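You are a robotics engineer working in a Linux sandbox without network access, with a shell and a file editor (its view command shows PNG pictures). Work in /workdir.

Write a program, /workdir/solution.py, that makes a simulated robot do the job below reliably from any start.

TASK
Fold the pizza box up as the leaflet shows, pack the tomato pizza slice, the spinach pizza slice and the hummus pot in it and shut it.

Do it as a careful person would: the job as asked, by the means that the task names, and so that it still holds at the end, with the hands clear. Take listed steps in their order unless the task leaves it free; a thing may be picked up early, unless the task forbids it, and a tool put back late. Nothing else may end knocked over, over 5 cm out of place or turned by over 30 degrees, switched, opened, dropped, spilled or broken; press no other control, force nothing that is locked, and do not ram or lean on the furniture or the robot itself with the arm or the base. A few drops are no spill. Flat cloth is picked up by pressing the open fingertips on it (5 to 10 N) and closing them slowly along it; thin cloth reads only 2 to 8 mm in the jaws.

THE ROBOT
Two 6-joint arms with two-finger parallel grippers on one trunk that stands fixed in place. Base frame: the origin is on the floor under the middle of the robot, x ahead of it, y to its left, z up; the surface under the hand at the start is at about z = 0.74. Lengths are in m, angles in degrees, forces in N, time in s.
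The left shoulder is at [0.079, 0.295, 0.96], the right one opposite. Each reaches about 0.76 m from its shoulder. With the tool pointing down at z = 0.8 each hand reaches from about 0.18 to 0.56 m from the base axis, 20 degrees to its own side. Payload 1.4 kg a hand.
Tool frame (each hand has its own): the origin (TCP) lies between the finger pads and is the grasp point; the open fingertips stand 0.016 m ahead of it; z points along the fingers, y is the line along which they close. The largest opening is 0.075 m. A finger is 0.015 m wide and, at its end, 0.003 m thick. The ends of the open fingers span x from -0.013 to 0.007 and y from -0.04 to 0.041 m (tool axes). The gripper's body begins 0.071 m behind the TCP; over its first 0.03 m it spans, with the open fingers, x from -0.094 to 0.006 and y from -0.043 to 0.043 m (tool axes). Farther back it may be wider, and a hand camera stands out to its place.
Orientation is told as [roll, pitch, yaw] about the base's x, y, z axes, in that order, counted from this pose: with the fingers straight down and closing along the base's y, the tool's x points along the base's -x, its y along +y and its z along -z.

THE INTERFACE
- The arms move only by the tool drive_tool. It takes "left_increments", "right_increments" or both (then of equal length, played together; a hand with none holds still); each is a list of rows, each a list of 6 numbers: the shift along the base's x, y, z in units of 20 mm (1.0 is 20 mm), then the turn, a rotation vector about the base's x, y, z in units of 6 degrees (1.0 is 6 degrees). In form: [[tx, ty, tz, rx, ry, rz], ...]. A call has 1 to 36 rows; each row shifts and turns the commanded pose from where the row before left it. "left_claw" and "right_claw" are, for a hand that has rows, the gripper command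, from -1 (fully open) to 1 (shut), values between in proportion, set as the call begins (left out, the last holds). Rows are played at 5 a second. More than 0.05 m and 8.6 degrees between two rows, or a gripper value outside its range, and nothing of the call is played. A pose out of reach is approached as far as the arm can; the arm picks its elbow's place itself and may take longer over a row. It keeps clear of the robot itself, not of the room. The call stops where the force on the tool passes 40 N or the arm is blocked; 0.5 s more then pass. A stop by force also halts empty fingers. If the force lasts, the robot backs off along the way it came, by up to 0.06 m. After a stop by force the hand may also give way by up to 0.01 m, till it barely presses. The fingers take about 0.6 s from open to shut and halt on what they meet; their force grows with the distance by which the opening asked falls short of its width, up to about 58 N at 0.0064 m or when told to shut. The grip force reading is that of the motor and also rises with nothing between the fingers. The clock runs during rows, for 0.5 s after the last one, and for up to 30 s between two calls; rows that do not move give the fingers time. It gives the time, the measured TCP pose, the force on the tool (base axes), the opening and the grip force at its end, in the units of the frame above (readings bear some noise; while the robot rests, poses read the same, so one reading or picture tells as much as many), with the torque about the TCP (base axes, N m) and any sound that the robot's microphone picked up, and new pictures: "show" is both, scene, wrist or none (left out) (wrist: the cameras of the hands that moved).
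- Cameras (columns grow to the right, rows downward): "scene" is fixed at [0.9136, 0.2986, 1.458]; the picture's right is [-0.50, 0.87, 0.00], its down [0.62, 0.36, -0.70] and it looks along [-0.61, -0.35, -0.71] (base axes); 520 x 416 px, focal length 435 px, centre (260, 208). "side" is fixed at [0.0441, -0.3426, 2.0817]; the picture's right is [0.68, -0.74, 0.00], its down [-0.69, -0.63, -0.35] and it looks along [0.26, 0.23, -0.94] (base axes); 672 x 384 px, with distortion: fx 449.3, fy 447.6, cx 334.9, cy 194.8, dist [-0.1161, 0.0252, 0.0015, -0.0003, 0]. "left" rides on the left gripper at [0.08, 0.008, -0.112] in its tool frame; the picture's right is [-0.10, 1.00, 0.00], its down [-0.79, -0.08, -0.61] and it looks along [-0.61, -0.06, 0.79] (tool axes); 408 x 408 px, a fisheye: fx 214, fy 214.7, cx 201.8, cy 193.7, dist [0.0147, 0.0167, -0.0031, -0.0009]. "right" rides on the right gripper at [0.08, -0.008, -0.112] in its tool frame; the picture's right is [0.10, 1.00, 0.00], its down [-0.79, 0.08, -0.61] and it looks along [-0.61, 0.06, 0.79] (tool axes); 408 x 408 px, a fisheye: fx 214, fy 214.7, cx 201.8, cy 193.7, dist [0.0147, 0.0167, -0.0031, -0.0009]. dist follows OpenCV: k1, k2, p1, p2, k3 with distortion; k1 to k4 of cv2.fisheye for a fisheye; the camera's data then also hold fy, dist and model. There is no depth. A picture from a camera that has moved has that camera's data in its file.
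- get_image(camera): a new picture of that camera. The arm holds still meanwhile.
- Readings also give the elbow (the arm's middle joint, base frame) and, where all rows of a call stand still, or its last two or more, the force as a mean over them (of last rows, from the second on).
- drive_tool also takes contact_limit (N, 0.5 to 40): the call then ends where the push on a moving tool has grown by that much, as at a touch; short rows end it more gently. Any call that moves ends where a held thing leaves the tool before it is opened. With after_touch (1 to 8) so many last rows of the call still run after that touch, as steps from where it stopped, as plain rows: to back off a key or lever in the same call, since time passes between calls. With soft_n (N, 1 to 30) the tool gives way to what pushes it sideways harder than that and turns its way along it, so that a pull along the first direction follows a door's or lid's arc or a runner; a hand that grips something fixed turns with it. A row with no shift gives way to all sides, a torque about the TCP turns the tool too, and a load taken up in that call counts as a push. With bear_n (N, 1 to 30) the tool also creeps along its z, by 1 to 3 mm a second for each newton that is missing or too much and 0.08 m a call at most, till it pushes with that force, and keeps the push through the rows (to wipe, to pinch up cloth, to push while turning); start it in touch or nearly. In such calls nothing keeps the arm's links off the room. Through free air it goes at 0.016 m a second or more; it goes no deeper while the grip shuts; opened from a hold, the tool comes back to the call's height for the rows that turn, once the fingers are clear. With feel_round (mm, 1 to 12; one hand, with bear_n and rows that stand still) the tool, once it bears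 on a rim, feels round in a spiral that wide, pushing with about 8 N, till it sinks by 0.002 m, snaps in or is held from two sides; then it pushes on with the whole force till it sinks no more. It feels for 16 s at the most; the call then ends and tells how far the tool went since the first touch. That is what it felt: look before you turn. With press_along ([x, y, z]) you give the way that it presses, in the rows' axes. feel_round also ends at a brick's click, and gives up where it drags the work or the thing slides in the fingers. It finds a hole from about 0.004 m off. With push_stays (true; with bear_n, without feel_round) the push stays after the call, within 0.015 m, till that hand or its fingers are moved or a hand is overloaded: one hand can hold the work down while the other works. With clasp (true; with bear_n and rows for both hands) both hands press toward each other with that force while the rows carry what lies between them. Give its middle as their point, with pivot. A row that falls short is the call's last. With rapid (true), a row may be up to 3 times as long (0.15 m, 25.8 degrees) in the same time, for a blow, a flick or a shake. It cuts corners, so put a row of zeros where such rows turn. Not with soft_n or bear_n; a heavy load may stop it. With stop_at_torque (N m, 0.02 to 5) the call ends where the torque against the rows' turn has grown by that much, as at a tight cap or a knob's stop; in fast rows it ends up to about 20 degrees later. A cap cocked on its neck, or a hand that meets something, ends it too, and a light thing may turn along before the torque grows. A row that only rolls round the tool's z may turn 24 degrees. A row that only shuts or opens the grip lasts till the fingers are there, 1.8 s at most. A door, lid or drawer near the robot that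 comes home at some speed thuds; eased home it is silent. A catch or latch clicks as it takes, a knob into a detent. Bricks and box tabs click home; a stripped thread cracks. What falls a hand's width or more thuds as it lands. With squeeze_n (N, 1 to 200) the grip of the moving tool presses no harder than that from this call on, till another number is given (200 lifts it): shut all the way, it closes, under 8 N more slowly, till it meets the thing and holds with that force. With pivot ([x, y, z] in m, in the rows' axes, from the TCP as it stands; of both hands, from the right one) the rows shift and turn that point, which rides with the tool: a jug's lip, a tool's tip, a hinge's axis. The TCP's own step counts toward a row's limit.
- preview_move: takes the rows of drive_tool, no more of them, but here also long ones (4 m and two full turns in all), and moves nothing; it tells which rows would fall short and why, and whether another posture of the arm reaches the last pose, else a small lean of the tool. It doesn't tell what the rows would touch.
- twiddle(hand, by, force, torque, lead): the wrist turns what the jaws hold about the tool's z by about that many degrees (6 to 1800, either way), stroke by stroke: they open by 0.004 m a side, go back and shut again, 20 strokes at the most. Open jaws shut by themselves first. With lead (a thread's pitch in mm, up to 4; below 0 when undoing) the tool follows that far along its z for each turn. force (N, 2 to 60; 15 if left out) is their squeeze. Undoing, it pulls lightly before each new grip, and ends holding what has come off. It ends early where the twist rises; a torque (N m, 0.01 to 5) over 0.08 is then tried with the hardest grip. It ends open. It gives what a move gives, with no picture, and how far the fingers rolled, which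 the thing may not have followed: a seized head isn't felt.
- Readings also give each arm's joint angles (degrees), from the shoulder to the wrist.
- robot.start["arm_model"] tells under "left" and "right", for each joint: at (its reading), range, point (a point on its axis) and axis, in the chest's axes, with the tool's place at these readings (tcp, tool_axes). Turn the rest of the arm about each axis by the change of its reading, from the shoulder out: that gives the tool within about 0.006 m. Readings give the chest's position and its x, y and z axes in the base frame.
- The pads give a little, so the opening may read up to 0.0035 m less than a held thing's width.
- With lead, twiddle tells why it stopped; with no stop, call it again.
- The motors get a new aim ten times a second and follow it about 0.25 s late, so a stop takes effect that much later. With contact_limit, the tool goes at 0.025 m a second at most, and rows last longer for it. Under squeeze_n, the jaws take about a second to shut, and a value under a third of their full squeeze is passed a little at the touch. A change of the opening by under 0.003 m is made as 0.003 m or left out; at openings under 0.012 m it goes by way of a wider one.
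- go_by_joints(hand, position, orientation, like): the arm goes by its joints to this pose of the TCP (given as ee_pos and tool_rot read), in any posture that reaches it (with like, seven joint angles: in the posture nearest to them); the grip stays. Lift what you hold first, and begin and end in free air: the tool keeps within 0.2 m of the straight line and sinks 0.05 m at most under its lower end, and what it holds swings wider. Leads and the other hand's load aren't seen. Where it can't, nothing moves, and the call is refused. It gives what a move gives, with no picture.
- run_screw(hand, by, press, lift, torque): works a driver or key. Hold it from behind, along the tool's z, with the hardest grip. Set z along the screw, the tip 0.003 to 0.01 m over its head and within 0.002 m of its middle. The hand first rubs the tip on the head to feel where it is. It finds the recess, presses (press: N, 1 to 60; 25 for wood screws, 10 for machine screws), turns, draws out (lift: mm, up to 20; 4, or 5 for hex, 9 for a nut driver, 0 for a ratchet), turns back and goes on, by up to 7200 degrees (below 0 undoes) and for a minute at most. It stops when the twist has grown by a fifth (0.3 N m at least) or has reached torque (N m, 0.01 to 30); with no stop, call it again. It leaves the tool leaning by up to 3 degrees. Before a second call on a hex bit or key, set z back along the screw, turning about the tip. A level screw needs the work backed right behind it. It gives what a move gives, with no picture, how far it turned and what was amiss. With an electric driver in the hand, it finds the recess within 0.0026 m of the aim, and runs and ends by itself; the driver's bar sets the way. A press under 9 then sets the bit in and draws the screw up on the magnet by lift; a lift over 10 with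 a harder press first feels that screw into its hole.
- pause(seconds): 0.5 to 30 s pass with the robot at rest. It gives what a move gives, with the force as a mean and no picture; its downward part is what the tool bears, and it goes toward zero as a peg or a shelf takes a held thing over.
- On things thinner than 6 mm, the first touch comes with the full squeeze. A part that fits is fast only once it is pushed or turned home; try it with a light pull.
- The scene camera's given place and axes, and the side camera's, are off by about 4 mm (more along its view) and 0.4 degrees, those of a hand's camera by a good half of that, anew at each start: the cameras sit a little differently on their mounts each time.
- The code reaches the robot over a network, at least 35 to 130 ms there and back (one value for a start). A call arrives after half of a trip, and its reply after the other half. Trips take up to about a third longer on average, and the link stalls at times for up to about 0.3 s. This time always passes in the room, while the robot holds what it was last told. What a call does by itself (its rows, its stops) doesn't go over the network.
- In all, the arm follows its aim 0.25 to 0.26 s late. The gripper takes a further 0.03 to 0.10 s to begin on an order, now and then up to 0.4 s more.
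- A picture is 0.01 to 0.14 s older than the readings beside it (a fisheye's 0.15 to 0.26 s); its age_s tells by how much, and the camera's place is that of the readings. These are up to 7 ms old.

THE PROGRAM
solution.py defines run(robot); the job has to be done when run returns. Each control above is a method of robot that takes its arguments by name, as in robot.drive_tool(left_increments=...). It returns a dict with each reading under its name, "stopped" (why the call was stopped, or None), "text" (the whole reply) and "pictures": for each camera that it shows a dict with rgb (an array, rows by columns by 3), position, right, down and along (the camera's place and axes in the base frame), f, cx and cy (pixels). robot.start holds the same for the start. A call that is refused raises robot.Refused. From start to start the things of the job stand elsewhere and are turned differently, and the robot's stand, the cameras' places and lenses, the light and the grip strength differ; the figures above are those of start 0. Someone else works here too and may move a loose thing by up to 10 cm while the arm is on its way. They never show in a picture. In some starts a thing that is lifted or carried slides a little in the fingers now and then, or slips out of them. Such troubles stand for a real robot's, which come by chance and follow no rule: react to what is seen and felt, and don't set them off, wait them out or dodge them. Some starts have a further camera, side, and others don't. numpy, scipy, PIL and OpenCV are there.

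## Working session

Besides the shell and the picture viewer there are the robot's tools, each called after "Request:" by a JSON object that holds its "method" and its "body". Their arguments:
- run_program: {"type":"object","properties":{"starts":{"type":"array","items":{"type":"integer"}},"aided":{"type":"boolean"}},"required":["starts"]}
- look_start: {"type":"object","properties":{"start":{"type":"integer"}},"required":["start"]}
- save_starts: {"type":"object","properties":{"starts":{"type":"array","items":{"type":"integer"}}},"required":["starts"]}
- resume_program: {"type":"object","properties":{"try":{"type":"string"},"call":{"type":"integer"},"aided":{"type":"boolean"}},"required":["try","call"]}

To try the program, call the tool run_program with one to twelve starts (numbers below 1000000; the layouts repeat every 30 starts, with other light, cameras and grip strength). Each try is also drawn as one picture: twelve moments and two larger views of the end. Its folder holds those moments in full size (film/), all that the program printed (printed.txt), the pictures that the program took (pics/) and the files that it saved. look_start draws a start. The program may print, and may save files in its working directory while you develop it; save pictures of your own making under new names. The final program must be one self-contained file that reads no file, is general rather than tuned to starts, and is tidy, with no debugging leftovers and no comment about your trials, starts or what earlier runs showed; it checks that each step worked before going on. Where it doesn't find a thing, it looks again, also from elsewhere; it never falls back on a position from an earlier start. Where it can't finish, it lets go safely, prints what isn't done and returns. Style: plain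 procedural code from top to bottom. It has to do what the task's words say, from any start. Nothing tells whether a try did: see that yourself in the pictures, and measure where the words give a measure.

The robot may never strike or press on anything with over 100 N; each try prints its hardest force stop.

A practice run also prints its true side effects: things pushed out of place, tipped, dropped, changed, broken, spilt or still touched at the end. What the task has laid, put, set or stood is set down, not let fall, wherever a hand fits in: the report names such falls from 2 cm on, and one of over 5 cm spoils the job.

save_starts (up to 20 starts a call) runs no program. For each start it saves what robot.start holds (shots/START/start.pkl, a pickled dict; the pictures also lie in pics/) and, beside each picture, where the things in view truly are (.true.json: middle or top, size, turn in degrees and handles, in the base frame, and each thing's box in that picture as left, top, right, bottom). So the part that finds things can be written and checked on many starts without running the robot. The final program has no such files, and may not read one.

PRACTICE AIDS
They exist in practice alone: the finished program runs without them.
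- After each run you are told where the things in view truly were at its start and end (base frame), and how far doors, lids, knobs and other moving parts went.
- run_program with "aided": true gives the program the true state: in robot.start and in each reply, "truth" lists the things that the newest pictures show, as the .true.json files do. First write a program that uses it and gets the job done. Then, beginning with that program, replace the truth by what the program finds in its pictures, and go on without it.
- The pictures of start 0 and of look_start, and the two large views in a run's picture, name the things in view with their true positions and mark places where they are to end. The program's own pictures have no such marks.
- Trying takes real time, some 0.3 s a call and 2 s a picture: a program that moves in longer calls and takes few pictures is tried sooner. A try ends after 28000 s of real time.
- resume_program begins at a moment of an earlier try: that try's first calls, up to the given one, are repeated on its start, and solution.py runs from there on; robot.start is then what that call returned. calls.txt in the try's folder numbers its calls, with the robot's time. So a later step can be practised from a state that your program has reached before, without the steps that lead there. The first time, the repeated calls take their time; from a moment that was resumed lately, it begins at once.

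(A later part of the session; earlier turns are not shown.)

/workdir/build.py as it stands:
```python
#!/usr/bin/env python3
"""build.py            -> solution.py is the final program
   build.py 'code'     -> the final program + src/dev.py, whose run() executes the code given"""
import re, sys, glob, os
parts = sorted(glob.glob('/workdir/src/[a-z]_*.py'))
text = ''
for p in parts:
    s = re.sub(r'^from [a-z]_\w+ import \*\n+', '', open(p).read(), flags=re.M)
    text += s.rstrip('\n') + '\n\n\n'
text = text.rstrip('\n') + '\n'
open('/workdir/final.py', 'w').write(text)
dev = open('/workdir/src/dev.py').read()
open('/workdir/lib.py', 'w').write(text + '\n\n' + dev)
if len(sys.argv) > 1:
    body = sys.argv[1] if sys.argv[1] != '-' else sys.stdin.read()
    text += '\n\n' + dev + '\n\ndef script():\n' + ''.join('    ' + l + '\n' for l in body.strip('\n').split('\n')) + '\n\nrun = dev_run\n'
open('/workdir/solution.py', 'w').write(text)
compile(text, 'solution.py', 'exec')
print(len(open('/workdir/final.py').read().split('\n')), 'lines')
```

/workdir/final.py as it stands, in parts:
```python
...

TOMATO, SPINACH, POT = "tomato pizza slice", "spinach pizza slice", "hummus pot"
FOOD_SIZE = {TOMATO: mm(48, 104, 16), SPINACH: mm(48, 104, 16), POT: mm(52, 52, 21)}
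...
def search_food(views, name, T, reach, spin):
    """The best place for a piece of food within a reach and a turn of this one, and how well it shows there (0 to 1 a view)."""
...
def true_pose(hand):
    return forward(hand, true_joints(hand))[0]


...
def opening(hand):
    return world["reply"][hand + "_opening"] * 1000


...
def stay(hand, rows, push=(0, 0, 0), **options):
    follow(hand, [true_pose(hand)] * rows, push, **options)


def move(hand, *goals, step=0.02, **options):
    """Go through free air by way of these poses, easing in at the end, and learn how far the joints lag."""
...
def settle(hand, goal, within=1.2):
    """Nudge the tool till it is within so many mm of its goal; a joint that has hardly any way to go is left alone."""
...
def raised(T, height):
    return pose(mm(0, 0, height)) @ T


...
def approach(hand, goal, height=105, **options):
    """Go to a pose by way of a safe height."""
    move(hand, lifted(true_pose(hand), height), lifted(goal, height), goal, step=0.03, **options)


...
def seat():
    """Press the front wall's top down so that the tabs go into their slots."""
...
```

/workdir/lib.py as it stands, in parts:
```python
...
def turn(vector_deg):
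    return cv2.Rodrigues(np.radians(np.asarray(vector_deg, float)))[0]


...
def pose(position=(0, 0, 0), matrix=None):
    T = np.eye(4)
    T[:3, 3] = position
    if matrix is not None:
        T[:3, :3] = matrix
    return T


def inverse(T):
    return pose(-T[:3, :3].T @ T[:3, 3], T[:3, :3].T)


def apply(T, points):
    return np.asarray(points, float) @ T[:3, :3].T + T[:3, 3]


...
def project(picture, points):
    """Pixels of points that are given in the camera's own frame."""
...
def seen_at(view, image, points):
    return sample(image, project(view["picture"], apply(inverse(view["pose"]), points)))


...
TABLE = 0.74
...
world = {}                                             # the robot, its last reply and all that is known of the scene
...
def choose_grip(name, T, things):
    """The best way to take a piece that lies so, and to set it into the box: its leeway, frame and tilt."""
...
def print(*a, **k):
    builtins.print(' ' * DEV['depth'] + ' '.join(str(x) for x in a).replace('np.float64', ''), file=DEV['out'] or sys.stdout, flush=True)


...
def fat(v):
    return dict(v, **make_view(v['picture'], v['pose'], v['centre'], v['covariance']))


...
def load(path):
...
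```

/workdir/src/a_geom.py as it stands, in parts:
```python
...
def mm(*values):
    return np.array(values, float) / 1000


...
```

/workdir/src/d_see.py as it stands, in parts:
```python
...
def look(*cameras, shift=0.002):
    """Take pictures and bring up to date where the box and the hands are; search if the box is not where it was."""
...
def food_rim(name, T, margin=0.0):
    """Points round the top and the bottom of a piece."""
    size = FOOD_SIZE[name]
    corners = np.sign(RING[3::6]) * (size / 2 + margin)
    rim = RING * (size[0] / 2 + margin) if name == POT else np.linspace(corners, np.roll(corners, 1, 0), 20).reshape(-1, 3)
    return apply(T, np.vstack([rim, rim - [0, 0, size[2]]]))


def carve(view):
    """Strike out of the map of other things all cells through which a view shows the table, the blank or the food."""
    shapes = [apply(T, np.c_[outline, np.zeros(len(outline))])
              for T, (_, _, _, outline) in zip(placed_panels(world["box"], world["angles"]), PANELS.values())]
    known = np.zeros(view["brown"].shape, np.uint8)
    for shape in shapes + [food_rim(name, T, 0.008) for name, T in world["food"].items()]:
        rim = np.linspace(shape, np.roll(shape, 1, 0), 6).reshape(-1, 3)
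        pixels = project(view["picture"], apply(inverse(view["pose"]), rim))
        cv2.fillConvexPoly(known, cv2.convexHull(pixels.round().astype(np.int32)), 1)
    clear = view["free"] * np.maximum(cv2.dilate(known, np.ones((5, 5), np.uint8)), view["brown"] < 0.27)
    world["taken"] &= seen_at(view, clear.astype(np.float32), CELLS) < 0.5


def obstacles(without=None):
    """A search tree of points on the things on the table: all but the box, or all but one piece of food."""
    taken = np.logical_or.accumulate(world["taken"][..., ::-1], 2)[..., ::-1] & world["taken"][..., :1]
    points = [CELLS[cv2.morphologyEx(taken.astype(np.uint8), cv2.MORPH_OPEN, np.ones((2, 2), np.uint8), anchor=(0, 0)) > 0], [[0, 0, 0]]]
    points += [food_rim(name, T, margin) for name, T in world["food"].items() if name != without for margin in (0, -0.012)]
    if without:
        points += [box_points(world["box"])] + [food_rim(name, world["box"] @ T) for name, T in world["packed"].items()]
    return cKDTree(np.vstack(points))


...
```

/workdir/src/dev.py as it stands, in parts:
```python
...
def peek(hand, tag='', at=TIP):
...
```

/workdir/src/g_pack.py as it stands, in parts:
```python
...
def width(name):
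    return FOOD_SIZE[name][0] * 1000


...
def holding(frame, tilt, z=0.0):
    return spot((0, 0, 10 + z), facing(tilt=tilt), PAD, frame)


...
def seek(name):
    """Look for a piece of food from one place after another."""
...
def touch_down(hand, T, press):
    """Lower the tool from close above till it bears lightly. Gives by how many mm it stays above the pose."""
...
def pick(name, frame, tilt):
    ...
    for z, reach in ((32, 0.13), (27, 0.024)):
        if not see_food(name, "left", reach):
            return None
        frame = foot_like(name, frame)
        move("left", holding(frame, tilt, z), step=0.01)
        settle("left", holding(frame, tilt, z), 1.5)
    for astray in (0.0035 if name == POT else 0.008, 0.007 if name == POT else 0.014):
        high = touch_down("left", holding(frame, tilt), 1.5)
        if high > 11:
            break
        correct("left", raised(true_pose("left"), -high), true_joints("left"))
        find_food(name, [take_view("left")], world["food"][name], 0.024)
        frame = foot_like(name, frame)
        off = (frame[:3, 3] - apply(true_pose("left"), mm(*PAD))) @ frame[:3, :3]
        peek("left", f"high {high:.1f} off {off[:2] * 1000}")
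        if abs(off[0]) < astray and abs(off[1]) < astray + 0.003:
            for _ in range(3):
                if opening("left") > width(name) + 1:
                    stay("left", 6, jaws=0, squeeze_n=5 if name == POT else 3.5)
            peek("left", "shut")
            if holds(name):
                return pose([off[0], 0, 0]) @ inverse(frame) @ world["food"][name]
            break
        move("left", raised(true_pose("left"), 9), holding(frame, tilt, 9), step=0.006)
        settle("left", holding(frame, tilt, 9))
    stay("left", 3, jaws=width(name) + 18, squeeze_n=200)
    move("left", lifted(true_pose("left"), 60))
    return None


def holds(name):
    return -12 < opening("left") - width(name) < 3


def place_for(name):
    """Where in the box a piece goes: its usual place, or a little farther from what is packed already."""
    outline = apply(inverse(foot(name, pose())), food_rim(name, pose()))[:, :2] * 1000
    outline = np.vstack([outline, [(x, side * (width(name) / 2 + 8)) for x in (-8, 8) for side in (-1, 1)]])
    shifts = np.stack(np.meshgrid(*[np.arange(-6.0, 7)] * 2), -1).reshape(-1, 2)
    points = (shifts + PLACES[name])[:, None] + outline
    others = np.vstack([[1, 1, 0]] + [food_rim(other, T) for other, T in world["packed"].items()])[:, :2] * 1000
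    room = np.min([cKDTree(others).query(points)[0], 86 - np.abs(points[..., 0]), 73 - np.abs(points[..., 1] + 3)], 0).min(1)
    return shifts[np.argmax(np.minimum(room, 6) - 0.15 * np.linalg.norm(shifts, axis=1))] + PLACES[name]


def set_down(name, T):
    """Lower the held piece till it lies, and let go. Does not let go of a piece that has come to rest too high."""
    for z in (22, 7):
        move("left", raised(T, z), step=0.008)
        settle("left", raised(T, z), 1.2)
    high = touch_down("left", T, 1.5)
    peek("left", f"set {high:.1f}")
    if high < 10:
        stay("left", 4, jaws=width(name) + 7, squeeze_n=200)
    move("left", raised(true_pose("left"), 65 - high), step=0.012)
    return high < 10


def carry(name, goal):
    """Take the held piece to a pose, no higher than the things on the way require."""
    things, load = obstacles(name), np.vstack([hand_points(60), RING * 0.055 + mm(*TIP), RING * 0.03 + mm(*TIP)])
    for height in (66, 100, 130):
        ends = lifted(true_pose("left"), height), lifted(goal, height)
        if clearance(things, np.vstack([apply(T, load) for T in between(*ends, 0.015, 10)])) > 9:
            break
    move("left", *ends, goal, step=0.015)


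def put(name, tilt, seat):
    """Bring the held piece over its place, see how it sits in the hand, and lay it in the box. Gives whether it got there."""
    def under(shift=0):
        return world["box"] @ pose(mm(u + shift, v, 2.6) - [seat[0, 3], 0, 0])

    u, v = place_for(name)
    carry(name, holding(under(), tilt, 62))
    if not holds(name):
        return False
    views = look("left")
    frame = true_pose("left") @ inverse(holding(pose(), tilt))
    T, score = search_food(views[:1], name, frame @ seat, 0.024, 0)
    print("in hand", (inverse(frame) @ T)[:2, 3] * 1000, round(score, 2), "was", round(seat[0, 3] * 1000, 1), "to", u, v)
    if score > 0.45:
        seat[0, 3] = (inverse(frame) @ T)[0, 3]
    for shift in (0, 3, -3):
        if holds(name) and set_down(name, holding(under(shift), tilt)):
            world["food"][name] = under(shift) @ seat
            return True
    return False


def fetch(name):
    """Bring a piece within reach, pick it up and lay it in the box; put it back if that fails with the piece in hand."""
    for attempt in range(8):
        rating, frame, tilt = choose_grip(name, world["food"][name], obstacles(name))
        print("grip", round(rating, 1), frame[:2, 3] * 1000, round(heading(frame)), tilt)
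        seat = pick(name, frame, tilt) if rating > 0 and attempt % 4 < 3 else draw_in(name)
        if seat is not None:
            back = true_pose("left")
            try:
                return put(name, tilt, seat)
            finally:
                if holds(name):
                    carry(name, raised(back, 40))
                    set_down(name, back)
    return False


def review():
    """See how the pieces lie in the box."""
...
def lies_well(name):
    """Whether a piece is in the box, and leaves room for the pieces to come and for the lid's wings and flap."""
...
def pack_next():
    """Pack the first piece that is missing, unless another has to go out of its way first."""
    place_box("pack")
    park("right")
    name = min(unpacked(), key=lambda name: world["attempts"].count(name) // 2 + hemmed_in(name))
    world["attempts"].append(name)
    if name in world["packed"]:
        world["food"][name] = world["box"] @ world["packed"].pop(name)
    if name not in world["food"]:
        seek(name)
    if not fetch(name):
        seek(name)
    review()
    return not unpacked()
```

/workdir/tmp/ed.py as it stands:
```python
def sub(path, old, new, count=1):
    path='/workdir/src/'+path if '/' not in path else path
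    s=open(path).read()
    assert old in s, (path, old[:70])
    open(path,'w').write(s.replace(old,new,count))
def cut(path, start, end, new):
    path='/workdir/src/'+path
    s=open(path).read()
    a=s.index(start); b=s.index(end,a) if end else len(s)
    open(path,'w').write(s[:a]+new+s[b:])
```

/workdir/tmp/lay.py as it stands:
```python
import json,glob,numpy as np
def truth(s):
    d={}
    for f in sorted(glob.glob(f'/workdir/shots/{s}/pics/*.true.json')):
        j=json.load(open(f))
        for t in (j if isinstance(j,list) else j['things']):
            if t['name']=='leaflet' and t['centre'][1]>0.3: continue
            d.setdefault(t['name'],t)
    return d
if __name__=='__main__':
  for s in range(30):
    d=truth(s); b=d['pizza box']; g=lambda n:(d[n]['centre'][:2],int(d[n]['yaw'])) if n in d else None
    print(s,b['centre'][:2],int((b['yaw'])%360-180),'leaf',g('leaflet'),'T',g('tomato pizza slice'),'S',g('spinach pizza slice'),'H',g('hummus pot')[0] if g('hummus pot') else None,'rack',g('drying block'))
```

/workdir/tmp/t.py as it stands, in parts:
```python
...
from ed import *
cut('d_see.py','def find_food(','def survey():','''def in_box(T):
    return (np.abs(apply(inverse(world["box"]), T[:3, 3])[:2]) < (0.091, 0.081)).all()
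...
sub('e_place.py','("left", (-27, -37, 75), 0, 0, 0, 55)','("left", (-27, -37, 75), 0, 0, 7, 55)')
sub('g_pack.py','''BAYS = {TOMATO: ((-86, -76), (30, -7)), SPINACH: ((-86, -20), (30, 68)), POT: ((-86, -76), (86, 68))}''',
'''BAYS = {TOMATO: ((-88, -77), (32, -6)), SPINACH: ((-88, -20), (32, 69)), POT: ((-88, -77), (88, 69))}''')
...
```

View /workdir/tmp/m.png

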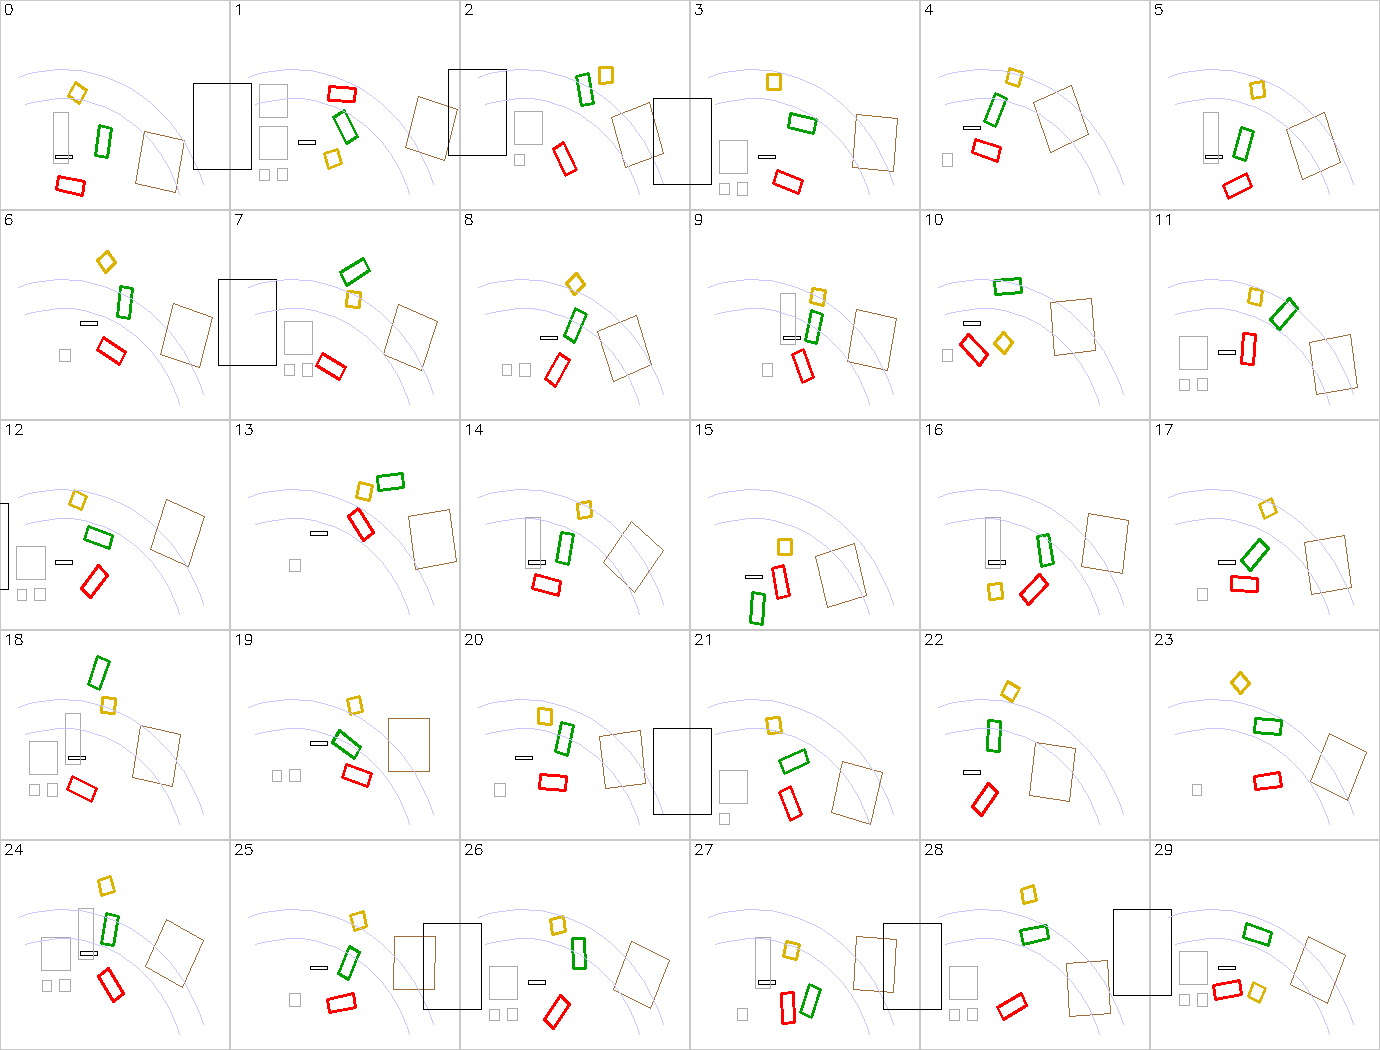

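```bash
cd /workdir && cat > tmp/cv.py <<'EOF'
import sys; sys.path.insert(0,'/workdir')
from lib import *
import glob
out=[]
for run in sys.argv[1:]:
    s=pickle.load(open(f'/workdir/runs/{run}/01_survey.pkl','rb')); world.update(s['world'])
    log=pickle.load(open(f'/workdir/runs/{run}/log.pkl','rb'))
    row=[]
    for l in log[:2]:
        view=fat(l['views'][0])
        img=view['picture']['rgb'][...,::-1].copy()
        clear=view['free']*(view['brown']<0.27)
        m=img.copy(); m[clear<0.5]=(m[clear<0.5]*0.5+[128,0,128]).astype(np.uint8)
        row+= [img[30:330,40:370],m[30:330,40:370]]
    out.append(np.hstack(row))
cv2.imwrite('/workdir/tmp/m.png',np.vstack(out))
EOF
python3 tmp/cv.py 087_start7 087_start2 087_start5
```

```text
(no output)
```

View /workdir/tmp/m.png

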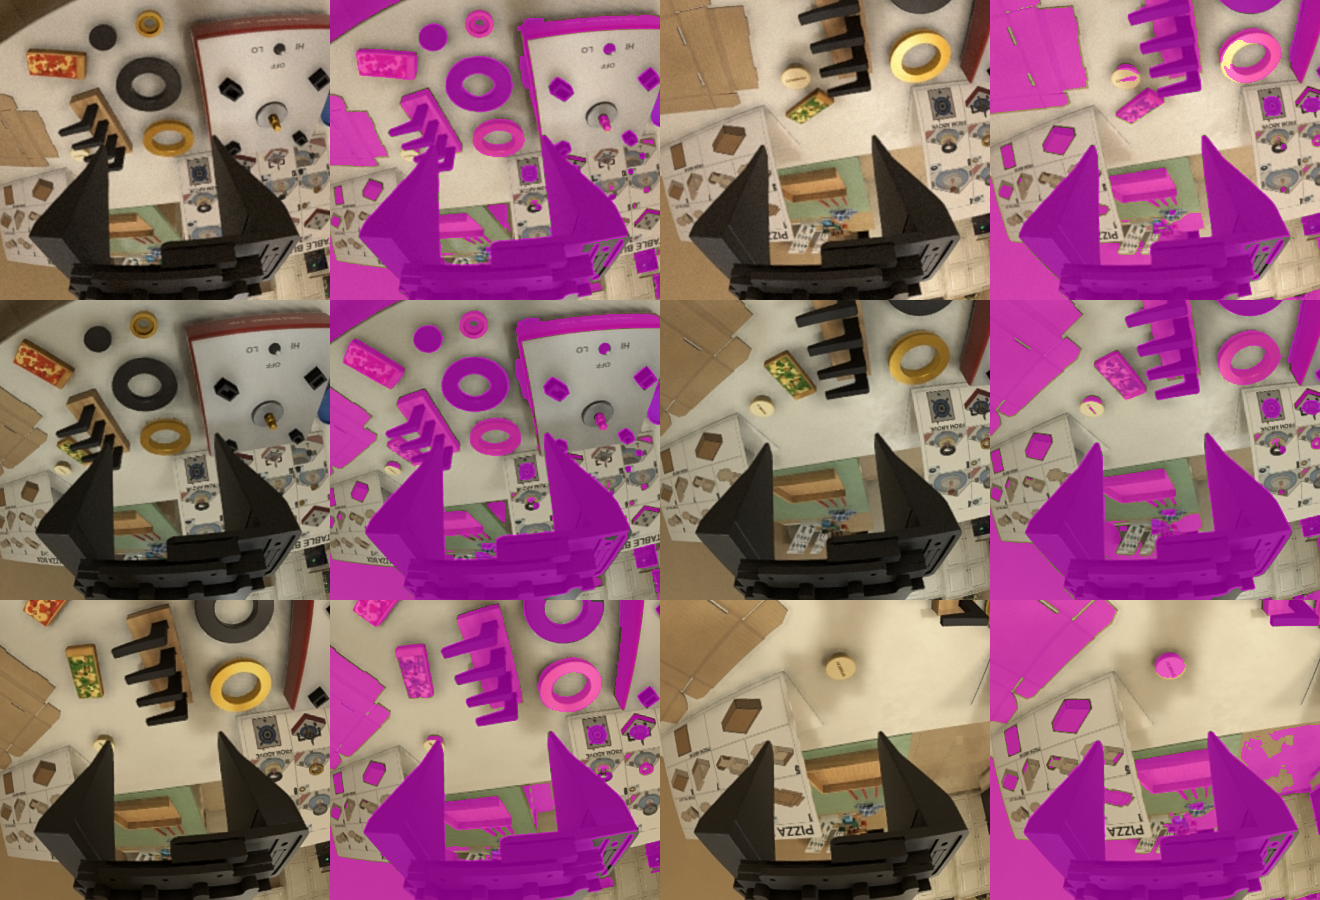

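```bash
cd /workdir && python3 - <<'EOF'
import sys
sys.path.insert(0,'/workdir/tmp')
from ed import sub, cut
sub('d_see.py','''    world["taken"] &= seen_at(view, clear.astype(np.float32), CELLS) < 0.5
''','''    room = cv2.distanceTransform(clear.astype(np.uint8), cv2.DIST_L2, 3) / view["picture"]["f"]
    world["taken"] &= seen_at(view, room, CELLS) * np.linalg.norm(CELLS - view["pose"][:3, 3], axis=-1) < CARVE[0]
''')
sub('d_see.py','''CELLS = ''','''CARVE = [0.006]
CELLS = ''')
EOF
./build.py >/dev/null; cat > tmp/cv2_.py <<'EOF'
import sys; sys.path.insert(0,'/workdir')
import lib
from lib import *
sys.path.insert(0,'/workdir/tmp')
from lay import truth
for k in range(8):
    run=f'087_start{k}'
    s=pickle.load(open(f'/workdir/runs/{run}/01_survey.pkl','rb')); world.update(s['world'])
    F=pickle.load(open(f'/workdir/runs/{run}/food.pkl','rb'))
    views=[fat(v) for v in F[0]['views'] if v['camera']=='left']
    later=[fat(f['views'][0]) for f in F[3:12]]
    t=truth(k)['pan support']; gauge=(world['box']@inverse(pose([*truth(k)['pizza box']['centre'][:2],TABLE],turn([0,0,truth(k)['pizza box']['yaw']-180]))))
    spikes=apply(gauge,np.array([(0.459+0.044*j,t['centre'][1]-0.03,0.815) for j in range(4)]))
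    line=''
    for m in (0.0008,0.004,0.006,0.008):
        CARVE[0]=m
        world['taken']=CELLS[...,0]>world['near edge']+0.015
        for v in views: carve(v)
        d=obstacles().query(spikes)[0]*1000
        box=world['box']; world['box']=pose([0.38,-0.05,TABLE],turn([0,0,6]))
        g=[choose_grip(n,world['food'][n],obstacles(n))[0] for n in world['food']]
        world['box']=box
        n=len(obstacles().data)
        for v in later: carve(v)
        line+=f" | {d.max():2.0f} {obstacles().query(spikes)[0].max()*1000:2.0f} n{n} g {' '.join(f'{x:3.0f}' for x in g)}"
    print(k,line)
EOF
python3 tmp/cv2_.py
```

```text
0  | 56 56 n1936 g  14  -0  21 | 54 54 n2428 g  12  -0  19 | 54 54 n2790 g  12  -0  19 | 54 54 n3185 g  12  -0  15
1  | 43 43 n2250 g  -3   0  14 | 37 37 n2907 g  -3   0  14 | 33 33 n3388 g  -3   0  14 | 33 33 n4057 g  -3   0  14Traceback (most recent call last):
  File "/workdir/tmp/cv2_.py", line 12, in <module>
    t=truth(k)['pan support']; gauge=(world['box']@inverse(pose([*truth(k)['pizza box']['centre'][:2],TABLE],turn([0,0,truth(k)['pizza box']['yaw']-180]))))
      ~~~~~~~~^^^^^^^^^^^^^^^
KeyError: 'pan support'
```

```bash
cd /workdir && python3 - <<'EOF'
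import sys,json,glob; sys.path.insert(0,'/workdir')
from lib import *
for f in sorted(glob.glob('/workdir/shots/0/pics/*.true.json')):
    j=json.load(open(f))
    print(f[-20:],[(t['name'][:3],t['centre'],t['size'],t['yaw']) for t in (j if isinstance(j,list) else j['things']) if t['name'] in('pan support','drying block')])
run='087_start0'
s=pickle.load(open(f'/workdir/runs/{run}/01_survey.pkl','rb')); world.update(s['world'])
F=pickle.load(open(f'/workdir/runs/{run}/food.pkl','rb'))
out=[]
views=[fat(v) for v in F[0]['views'] if v['camera']=='left']
CARVE[0]=0.006
world['taken']=CELLS[...,0]>world['near edge']+0.015
for v in views: carve(v)
pts=CELLS[world['taken']]
pts=pts[(abs(pts[:,0]-0.525)<0.12)&(abs(pts[:,1]-0.3)<0.07)]
for v in views:
    img=cv2.resize(v['picture']['rgb'][...,::-1],None,fx=2,fy=2)
    for p,q in zip(project(v['picture'],apply(inverse(v['pose']),pts)),pts):
        cv2.circle(img,tuple((p*2).astype(int)),1,(0,255,0) if q[2]<0.79 else (0,0,255),-1)
    c=project(v['picture'],apply(inverse(v['pose']),np.array([0.525,0.3,0.77])))*2
    c=np.clip(c,200,616).astype(int)
    out.append(img[c[1]-200:c[1]+200,c[0]-200:c[0]+200])
cv2.imwrite('/workdir/tmp/m.png',np.hstack(out))
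EOF
```

```text
s/000_left.true.json [('pan', [0.359, 0.294, 0.781], [0.068, 0.012, 0.074], 90.0), ('pan', [0.403, 0.294, 0.781], [0.068, 0.012, 0.074], 90.0), ('pan', [0.447, 0.294, 0.781], [0.068, 0.012, 0.074], 90.0), ('dry', [0.425, 0.308, 0.752], [0.06, 0.176, 0.024], -90.0), ('pan', [0.491, 0.294, 0.781], [0.068, 0.012, 0.074], 90.0)]
/000_right.true.json [('pan', [0.359, 0.294, 0.781], [0.068, 0.012, 0.074], 90.0), ('pan', [0.403, 0.294, 0.781], [0.068, 0.012, 0.074], 90.0), ('pan', [0.447, 0.294, 0.781], [0.068, 0.012, 0.074], 90.0), ('dry', [0.425, 0.308, 0.752], [0.06, 0.176, 0.024], -90.0), ('pan', [0.491, 0.294, 0.781], [0.068, 0.012, 0.074], 90.0)]
/000_scene.true.json [('pan', [0.359, 0.294, 0.781], [0.068, 0.012, 0.074], 90.0), ('pan', [0.403, 0.294, 0.781], [0.068, 0.012, 0.074], 90.0), ('pan', [0.447, 0.294, 0.781], [0.068, 0.012, 0.074], 90.0), ('dry', [0.425, 0.308, 0.752], [0.06, 0.176, 0.024], -90.0), ('pan', [0.491, 0.294, 0.781], [0.068, 0.012, 0.074], 90.0)]
s/000_side.true.json [('pan', [0.359, 0.294, 0.781], [0.068, 0.012, 0.074], 90.0), ('pan', [0.403, 0.294, 0.781], [0.068, 0.012, 0.074], 90.0), ('pan', [0.447, 0.294, 0.781], [0.068, 0.012, 0.074], 90.0), ('dry', [0.425, 0.308, 0.752], [0.06, 0.176, 0.024], -90.0), ('pan', [0.491, 0.294, 0.781], [0.068, 0.012, 0.074], 90.0)]
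```

View /workdir/tmp/m.png

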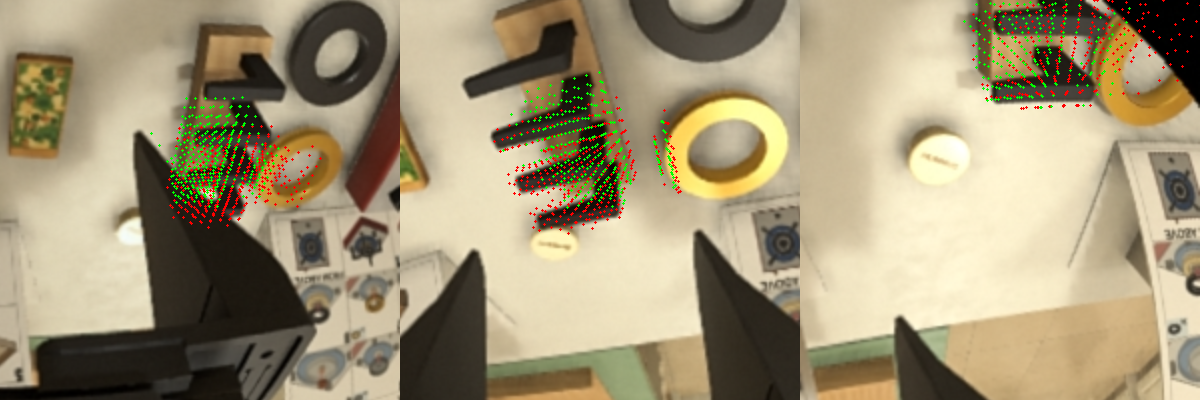

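```bash
cd /workdir && python3 - <<'EOF'
import sys
sys.path.insert(0,'/workdir/tmp')
from ed import sub, cut
cut('d_see.py','''    taken = np.logical_or.accumulate''','''    points += [food_rim(name, T, margin)''','''    taken = world["taken"]
    standing = cv2.morphologyEx(taken[..., :2].all(2).astype(np.uint8), cv2.MORPH_OPEN, np.ones((3, 3), np.uint8))
    points = [CELLS[taken & (cv2.distanceTransform(1 - standing, cv2.DIST_L2, 3) < CARVE[1])[..., None]], [[0, 0, 0]]]
''')
sub('d_see.py','CARVE = [0.006]','CARVE = [0.006, 2.5]')
EOF
./build.py >/dev/null; cat > tmp/cv2_.py <<'EOF'
import sys,json,glob; sys.path.insert(0,'/workdir')
import lib
from lib import *
sys.path.insert(0,'/workdir/tmp')
from lay import truth
def supports(k):
    for f in sorted(glob.glob(f'/workdir/shots/{k}/pics/*.true.json')):
        j=json.load(open(f))
        for t in (j if isinstance(j,list) else j['things']):
            if t['name']=='pan support': yield t['centre']
for k in range(8):
    run=f'087_start{k}'
    s=pickle.load(open(f'/workdir/runs/{run}/01_survey.pkl','rb')); world.update(s['world'])
    F=pickle.load(open(f'/workdir/runs/{run}/food.pkl','rb'))
    views=[fat(v) for v in F[0]['views'] if v['camera']=='left']
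    later=[fat(f['views'][0]) for f in F[3:12]]
    gauge=(world['box']@inverse(pose([*truth(k)['pizza box']['centre'][:2],TABLE],turn([0,0,truth(k)['pizza box']['yaw']-180]))))
    sp=list(supports(k)) or [[0.459+0.044*j,0.144,0.78] for j in range(4)]
    spikes=apply(gauge,np.array(sp)+[0,-0.03,0.033])
    line=''
    for m in ((0.0008,2.5),(0.004,2.5),(0.006,2.5),(0.006,3.5),(0.008,2.5)):
        CARVE[:]=m
        world['taken']=CELLS[...,0]>world['near edge']+0.015
        for v in views: carve(v)
        d=obstacles().query(spikes)[0]*1000
        box=world['box']; world['box']=pose([0.38,-0.05,TABLE],turn([0,0,6]))
        g=[choose_grip(n,world['food'][n],obstacles(n))[0] for n in world['food']]
        world['box']=box
        n=len(obstacles().data)
        for v in later: carve(v)
        line+=f" | {d.max():2.0f} {obstacles().query(spikes)[0].max()*1000:2.0f} n{n} g {' '.join(f'{x:3.0f}' for x in g)}"
    print(k,line)
EOF
python3 tmp/cv2_.py
```

```text
0  |  8  8 n1845 g  15  -0  15 |  8  8 n2787 g  15  -0  14 |  8  8 n3341 g  15  -0  14 |  8  8 n3488 g  15  -0  14 |  8  8 n3761 g  15  -0  14
1  |  9  9 n1843 g  -3   0  14 |  9  9 n2845 g  -0   0  14 |  8  8 n3606 g  -0   0  14 |  8  8 n3764 g  -0   0  14 |  8  8 n4462 g  -0   0  14
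2  |  9  9 n1394 g   4  12 -93 |  9  9 n2840 g   4  12 -93 |  9  9 n3785 g   4   8 -93 |  9  9 n4070 g   4   8 -93 |  9  9 n4645 g   4   3 -93
3  |  8  8 n1653 g   2  -0 |  8  8 n2399 g   2  -0 |  8  8 n3070 g   2  -0 |  8  8 n3217 g   2  -0 |  8  8 n3942 g   2  -0
4  | 11 11 n1546 g  13   9  19 |  7  7 n1952 g  18   9  19 |  7  7 n2366 g  18   8  19 |  7  7 n2538 g  18   2  19 |  7  7 n2672 g  18   8  19
5  |  9 20 n2035 g  14   2  15 |  8  8 n2795 g  14   2  15 |  8  8 n3343 g  14   2  15 |  8  8 n3481 g  14   2  15 |  8  8 n3764 g  14   2  15
6  | 10 10 n1236 g  -1  25 -93 |  8  8 n2220 g  -1  25  -1 |  8  8 n3324 g  -1  25  -0 |  8  8 n3567 g  -1  25  -0 |  8  8 n3972 g  -1  25  -0
7  | 10 24 n1405 g   4 -93   6 |  9  9 n2233 g   4 -93   6 |  9  9 n3033 g   4 -93   1 |  9  9 n3291 g   3 -93   1 |  9  9 n3954 g   4 -93   1
```

```bash
cd /workdir && for d in runs/08[2-7]_start*; do grep -E "^ *> put|in hand|^ *set |^ *[tsh] \[|^t \[" $d/out.txt | sed -E -e 's/ +/ /g' -e 's/ pizza slice//' -e 's/ l at.*//' | tr '\n' ';' | sed -e 's/> put/\n  /g' | cut -c1-170 | sed "s/^  /$(basename $d)/" | grep start; done
```

```text
082_start14 tomato 7; in hand [0.1 2.3] 0.74 was 0.6 to -27.0 -37.0; set 1.8; t [-25.1 -34.5] -91;t [-27. -40. 11.] 90 | s [ 93. 170. 8.] 71 | h [211. 74. 10.] 178; 
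082_start14 spinach 7; in hand [1.7 2.3] 0.89 was 2.2 to -27.0 29.0; set 5.7; t [-23.9 -35.9] -90; s [-28.6 26. ] -90;t [-27. -41. 11.] 90 | s [-27. 22. 11.] 90 | h [212. 75. 10.]
083_start14 hummus pot 27; t [-26.2 -38.5] -90; s [-26.3 25.2] -88;t [-27. -40. 11.] 90 | s [-26. 24. 11.] 90 | h [203. 67. 10.] 177;t [-28. -36. 11.] 89 | s [-26. 31. 11.] 90 | h
085_start14 hummus pot 27; in hand [-7.8 -0.9] 0.38 was -2.9 to 55.0 -1.0; set 3.6; t [-26.2 -38.5] -90; s [-26.8 23.2] -92; h [51.6 -6.9] 30;t [-27. -40. 11.] 90 | s [-27. 24. 11
087_start2 tomato 21; in hand [-6.1 1.8] 0.57 was -5.1 to -27.0 -37.0; set 4.2; t [-20.9 -33.2] -90; t [-21.1 -33.7] -90; t [-21.4 -33.4] -90; t [-20.9 -33.2] -90; t [-20.4 -32.9
087_start5 tomato 7; in hand [ 2. -2.3] 0.7 was 0.0 to -27.0 -37.0; set 0.9; t [-26.2 -36.5] 89; 
087_start5 spinach 7; in hand [5.8 3. ] 0.84 was 2.0 to -27.0 29.0; set 2.9; t [-26.7 -36.7] 89; s [-23.6 30.6] 90; 
087_start5 hummus pot 23; in hand [ 3.4 -11.1] 0.65 was -3.2 to 55.0 -5.0; set 7.1; t [-25.6 -36.8] 89; s [-23.6 30.6] 90; h [65.2 -5.4] 45; 
087_start5 hummus pot 23; in hand [ 0.2 -0.5] 0.84 was -2.7 to 55.0 -4.0; set 2.5; t [-26.1 -36.3] 88; s [-23.6 30.6] 89; h [58.7 -6.3] -15;t [-26. -37. 11.] 90 | s [-23. 31. 11.
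087_start7 tomato 7; in hand [1. 3.5] 0.56 was -0.5 to -27.0 -37.0; set 5.1; t [-24.6 -36. ] -91; t [-24.9 -35.9] -91; t [-22.2 -37.1] -87; t [-22.2 -37.1] -89; t [-23. -36.9] -9
```

```bash
cd /workdir && python3 - <<'EOF'
import sys
sys.path.insert(0,'/workdir/tmp')
from ed import sub, cut
sub('d_see.py','CARVE = [0.006, 2.5]\n','')
sub('d_see.py','< CARVE[0]','< 0.005')
sub('d_see.py','< CARVE[1]','< 2.5')
sub('d_see.py','"""Strike out of the map of other things all cells through which a view shows the table, the blank or the food."""','"""Strike out of the map of other things all cells round which a view shows only the table, the box or the food."""')
sub('g_pack.py','        if high > 11:\n','        if high > 7:\n')
sub('g_pack.py','''            for _ in range(3):
                if opening("left") > width(name) + 1:
                    stay("left", 6, jaws=0, squeeze_n=5 if name == POT else 3.5)
            peek("left", "shut")
            if holds(name):
''','''            if shut_on(name):
''')
sub('g_pack.py','''def place_for(name):''','''def shut_on(name):
    for _ in range(3):
        if opening("left") > width(name) + 1:
            stay("left", 6, jaws=0, squeeze_n=5 if name == POT else 3.5)
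    peek("left", "shut")
    return holds(name)


def place_for(name):''')
cut('g_pack.py','def set_down(name, T):','def carry(name','''def lower(T):
    """Lower the left hand in stages till it, or what it holds, bears. Gives by how many mm it stays above the pose."""
    for z in (22, 7):
        move("left", raised(T, z), step=0.008)
        if (true_pose("left") - T)[2, 3] * 1000 > z + 7:
            return (true_pose("left") - T)[2, 3] * 1000
        settle("left", raised(T, z), 1.2)
    return touch_down("left", T, 1.5)


def set_down(name, T):
    """Lower the held piece and let go, unless it comes to rest too high. Gives by how many mm it did."""
    high = lower(T)
    peek("left", f"set {high:.1f}")
    if high < 11:
        stay("left", 4, jaws=width(name) + 7, squeeze_n=200)
    move("left", raised(true_pose("left"), 65 - high), step=0.012)
    return high


''')
cut('g_pack.py','def put(name, tilt, seat):','def fetch(name','''def put(name, tilt, seat):
    """Lay the held piece in the box; if it then lies too far along, take it as before and set it right. Gives whether it lies there."""
    def under():
        return world["box"] @ pose(mm(*place, 2.6) - [seat[0, 3], 0, 0])

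    place = place_for(name)
    carry(name, holding(under(), tilt, 62))
    views = look("left")
    frame = true_pose("left") @ inverse(holding(pose(), tilt))
    T, score = search_food(views[:1], name, frame @ seat, 0.024, 0)
    print("in hand", (inverse(frame) @ T)[:2, 3] * 1000, round(score, 2), "was", round(seat[0, 3] * 1000, 1), "to", place)
    if score > 0.45 and abs((inverse(frame) @ T)[1, 3]) < 0.005:
        seat[0, 3] = (inverse(frame) @ T)[0, 3]
    for tries_left in range(4, -1, -1):
        if not holds(name):
            return False
        high = set_down(name, holding(under(), tilt))
        if high >= 11:
            seat[0, 3] += np.sign(place[0]) * (0.007 if high > 28 else -0.005)
            continue
        world["food"][name] = under() @ seat
        review()
        astray = world["packed"].get(name, pose())[:2, 3] * 1000 - place
        if name not in world["packed"] or abs(astray[0]) < 4 + 3 * lies_well(name) or abs(astray[1]) > 8 or not tries_left:
            return True
        approach("left", holding(under(), tilt, 62), jaws=width(name) + 10, squeeze_n=200)
        look("left")
        world["food"][name] = world["box"] @ world["packed"].pop(name)
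        if lower(holding(under(), tilt)) < 7:
            shut_on(name)
        move("left", raised(true_pose("left"), 22), step=0.008)
        seat[0, 3] += astray[0] / 1000
    return False


''')
sub('g_pack.py','''    if not fetch(name):
        seek(name)
    review()
''','''    if not fetch(name):
        seek(name)
        review()
''')
EOF
sed -n '/^def fetch/,/^def lies_well/p' src/g_pack.py; ./build.py - < tmp/all.txt
```

```text
def fetch(name):
    """Bring a piece within reach, pick it up and lay it in the box; put it back if that fails with the piece in hand."""
    for attempt in range(8):
        rating, frame, tilt = choose_grip(name, world["food"][name], obstacles(name))
        print("grip", round(rating, 1), frame[:2, 3] * 1000, round(heading(frame)), tilt)
        seat = pick(name, frame, tilt) if rating > 0 and attempt % 4 < 3 else draw_in(name)
        if seat is not None:
            back = true_pose("left")
            try:
                return put(name, tilt, seat)
            finally:
                if holds(name):
                    carry(name, raised(back, 40))
                    set_down(name, back)
    return False


def review():
    """See how the pieces lie in the box."""
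    approach("left", spot((-10, 0, 110), facing(tilt=12)), jaws=WIDEST, squeeze_n=200)
    views = look("left")
    for name in PLACES:
        T = world["box"] @ world["packed"].pop(name) if name in world["packed"] else world["food"].get(name)
        if T is not None and in_box(T):
            world["food"].pop(name, None)
            if any(find_food(name, views, T, reach) for reach in (0.024, 0.1)) and in_box(world["food"][name]):
                world["packed"][name] = inverse(world["box"]) @ world["food"].pop(name)
                print(name[0], world["packed"][name][:2, 3] * 1000, round(heading(world["packed"][name])))


def lies_well(name):
2174 lines
```

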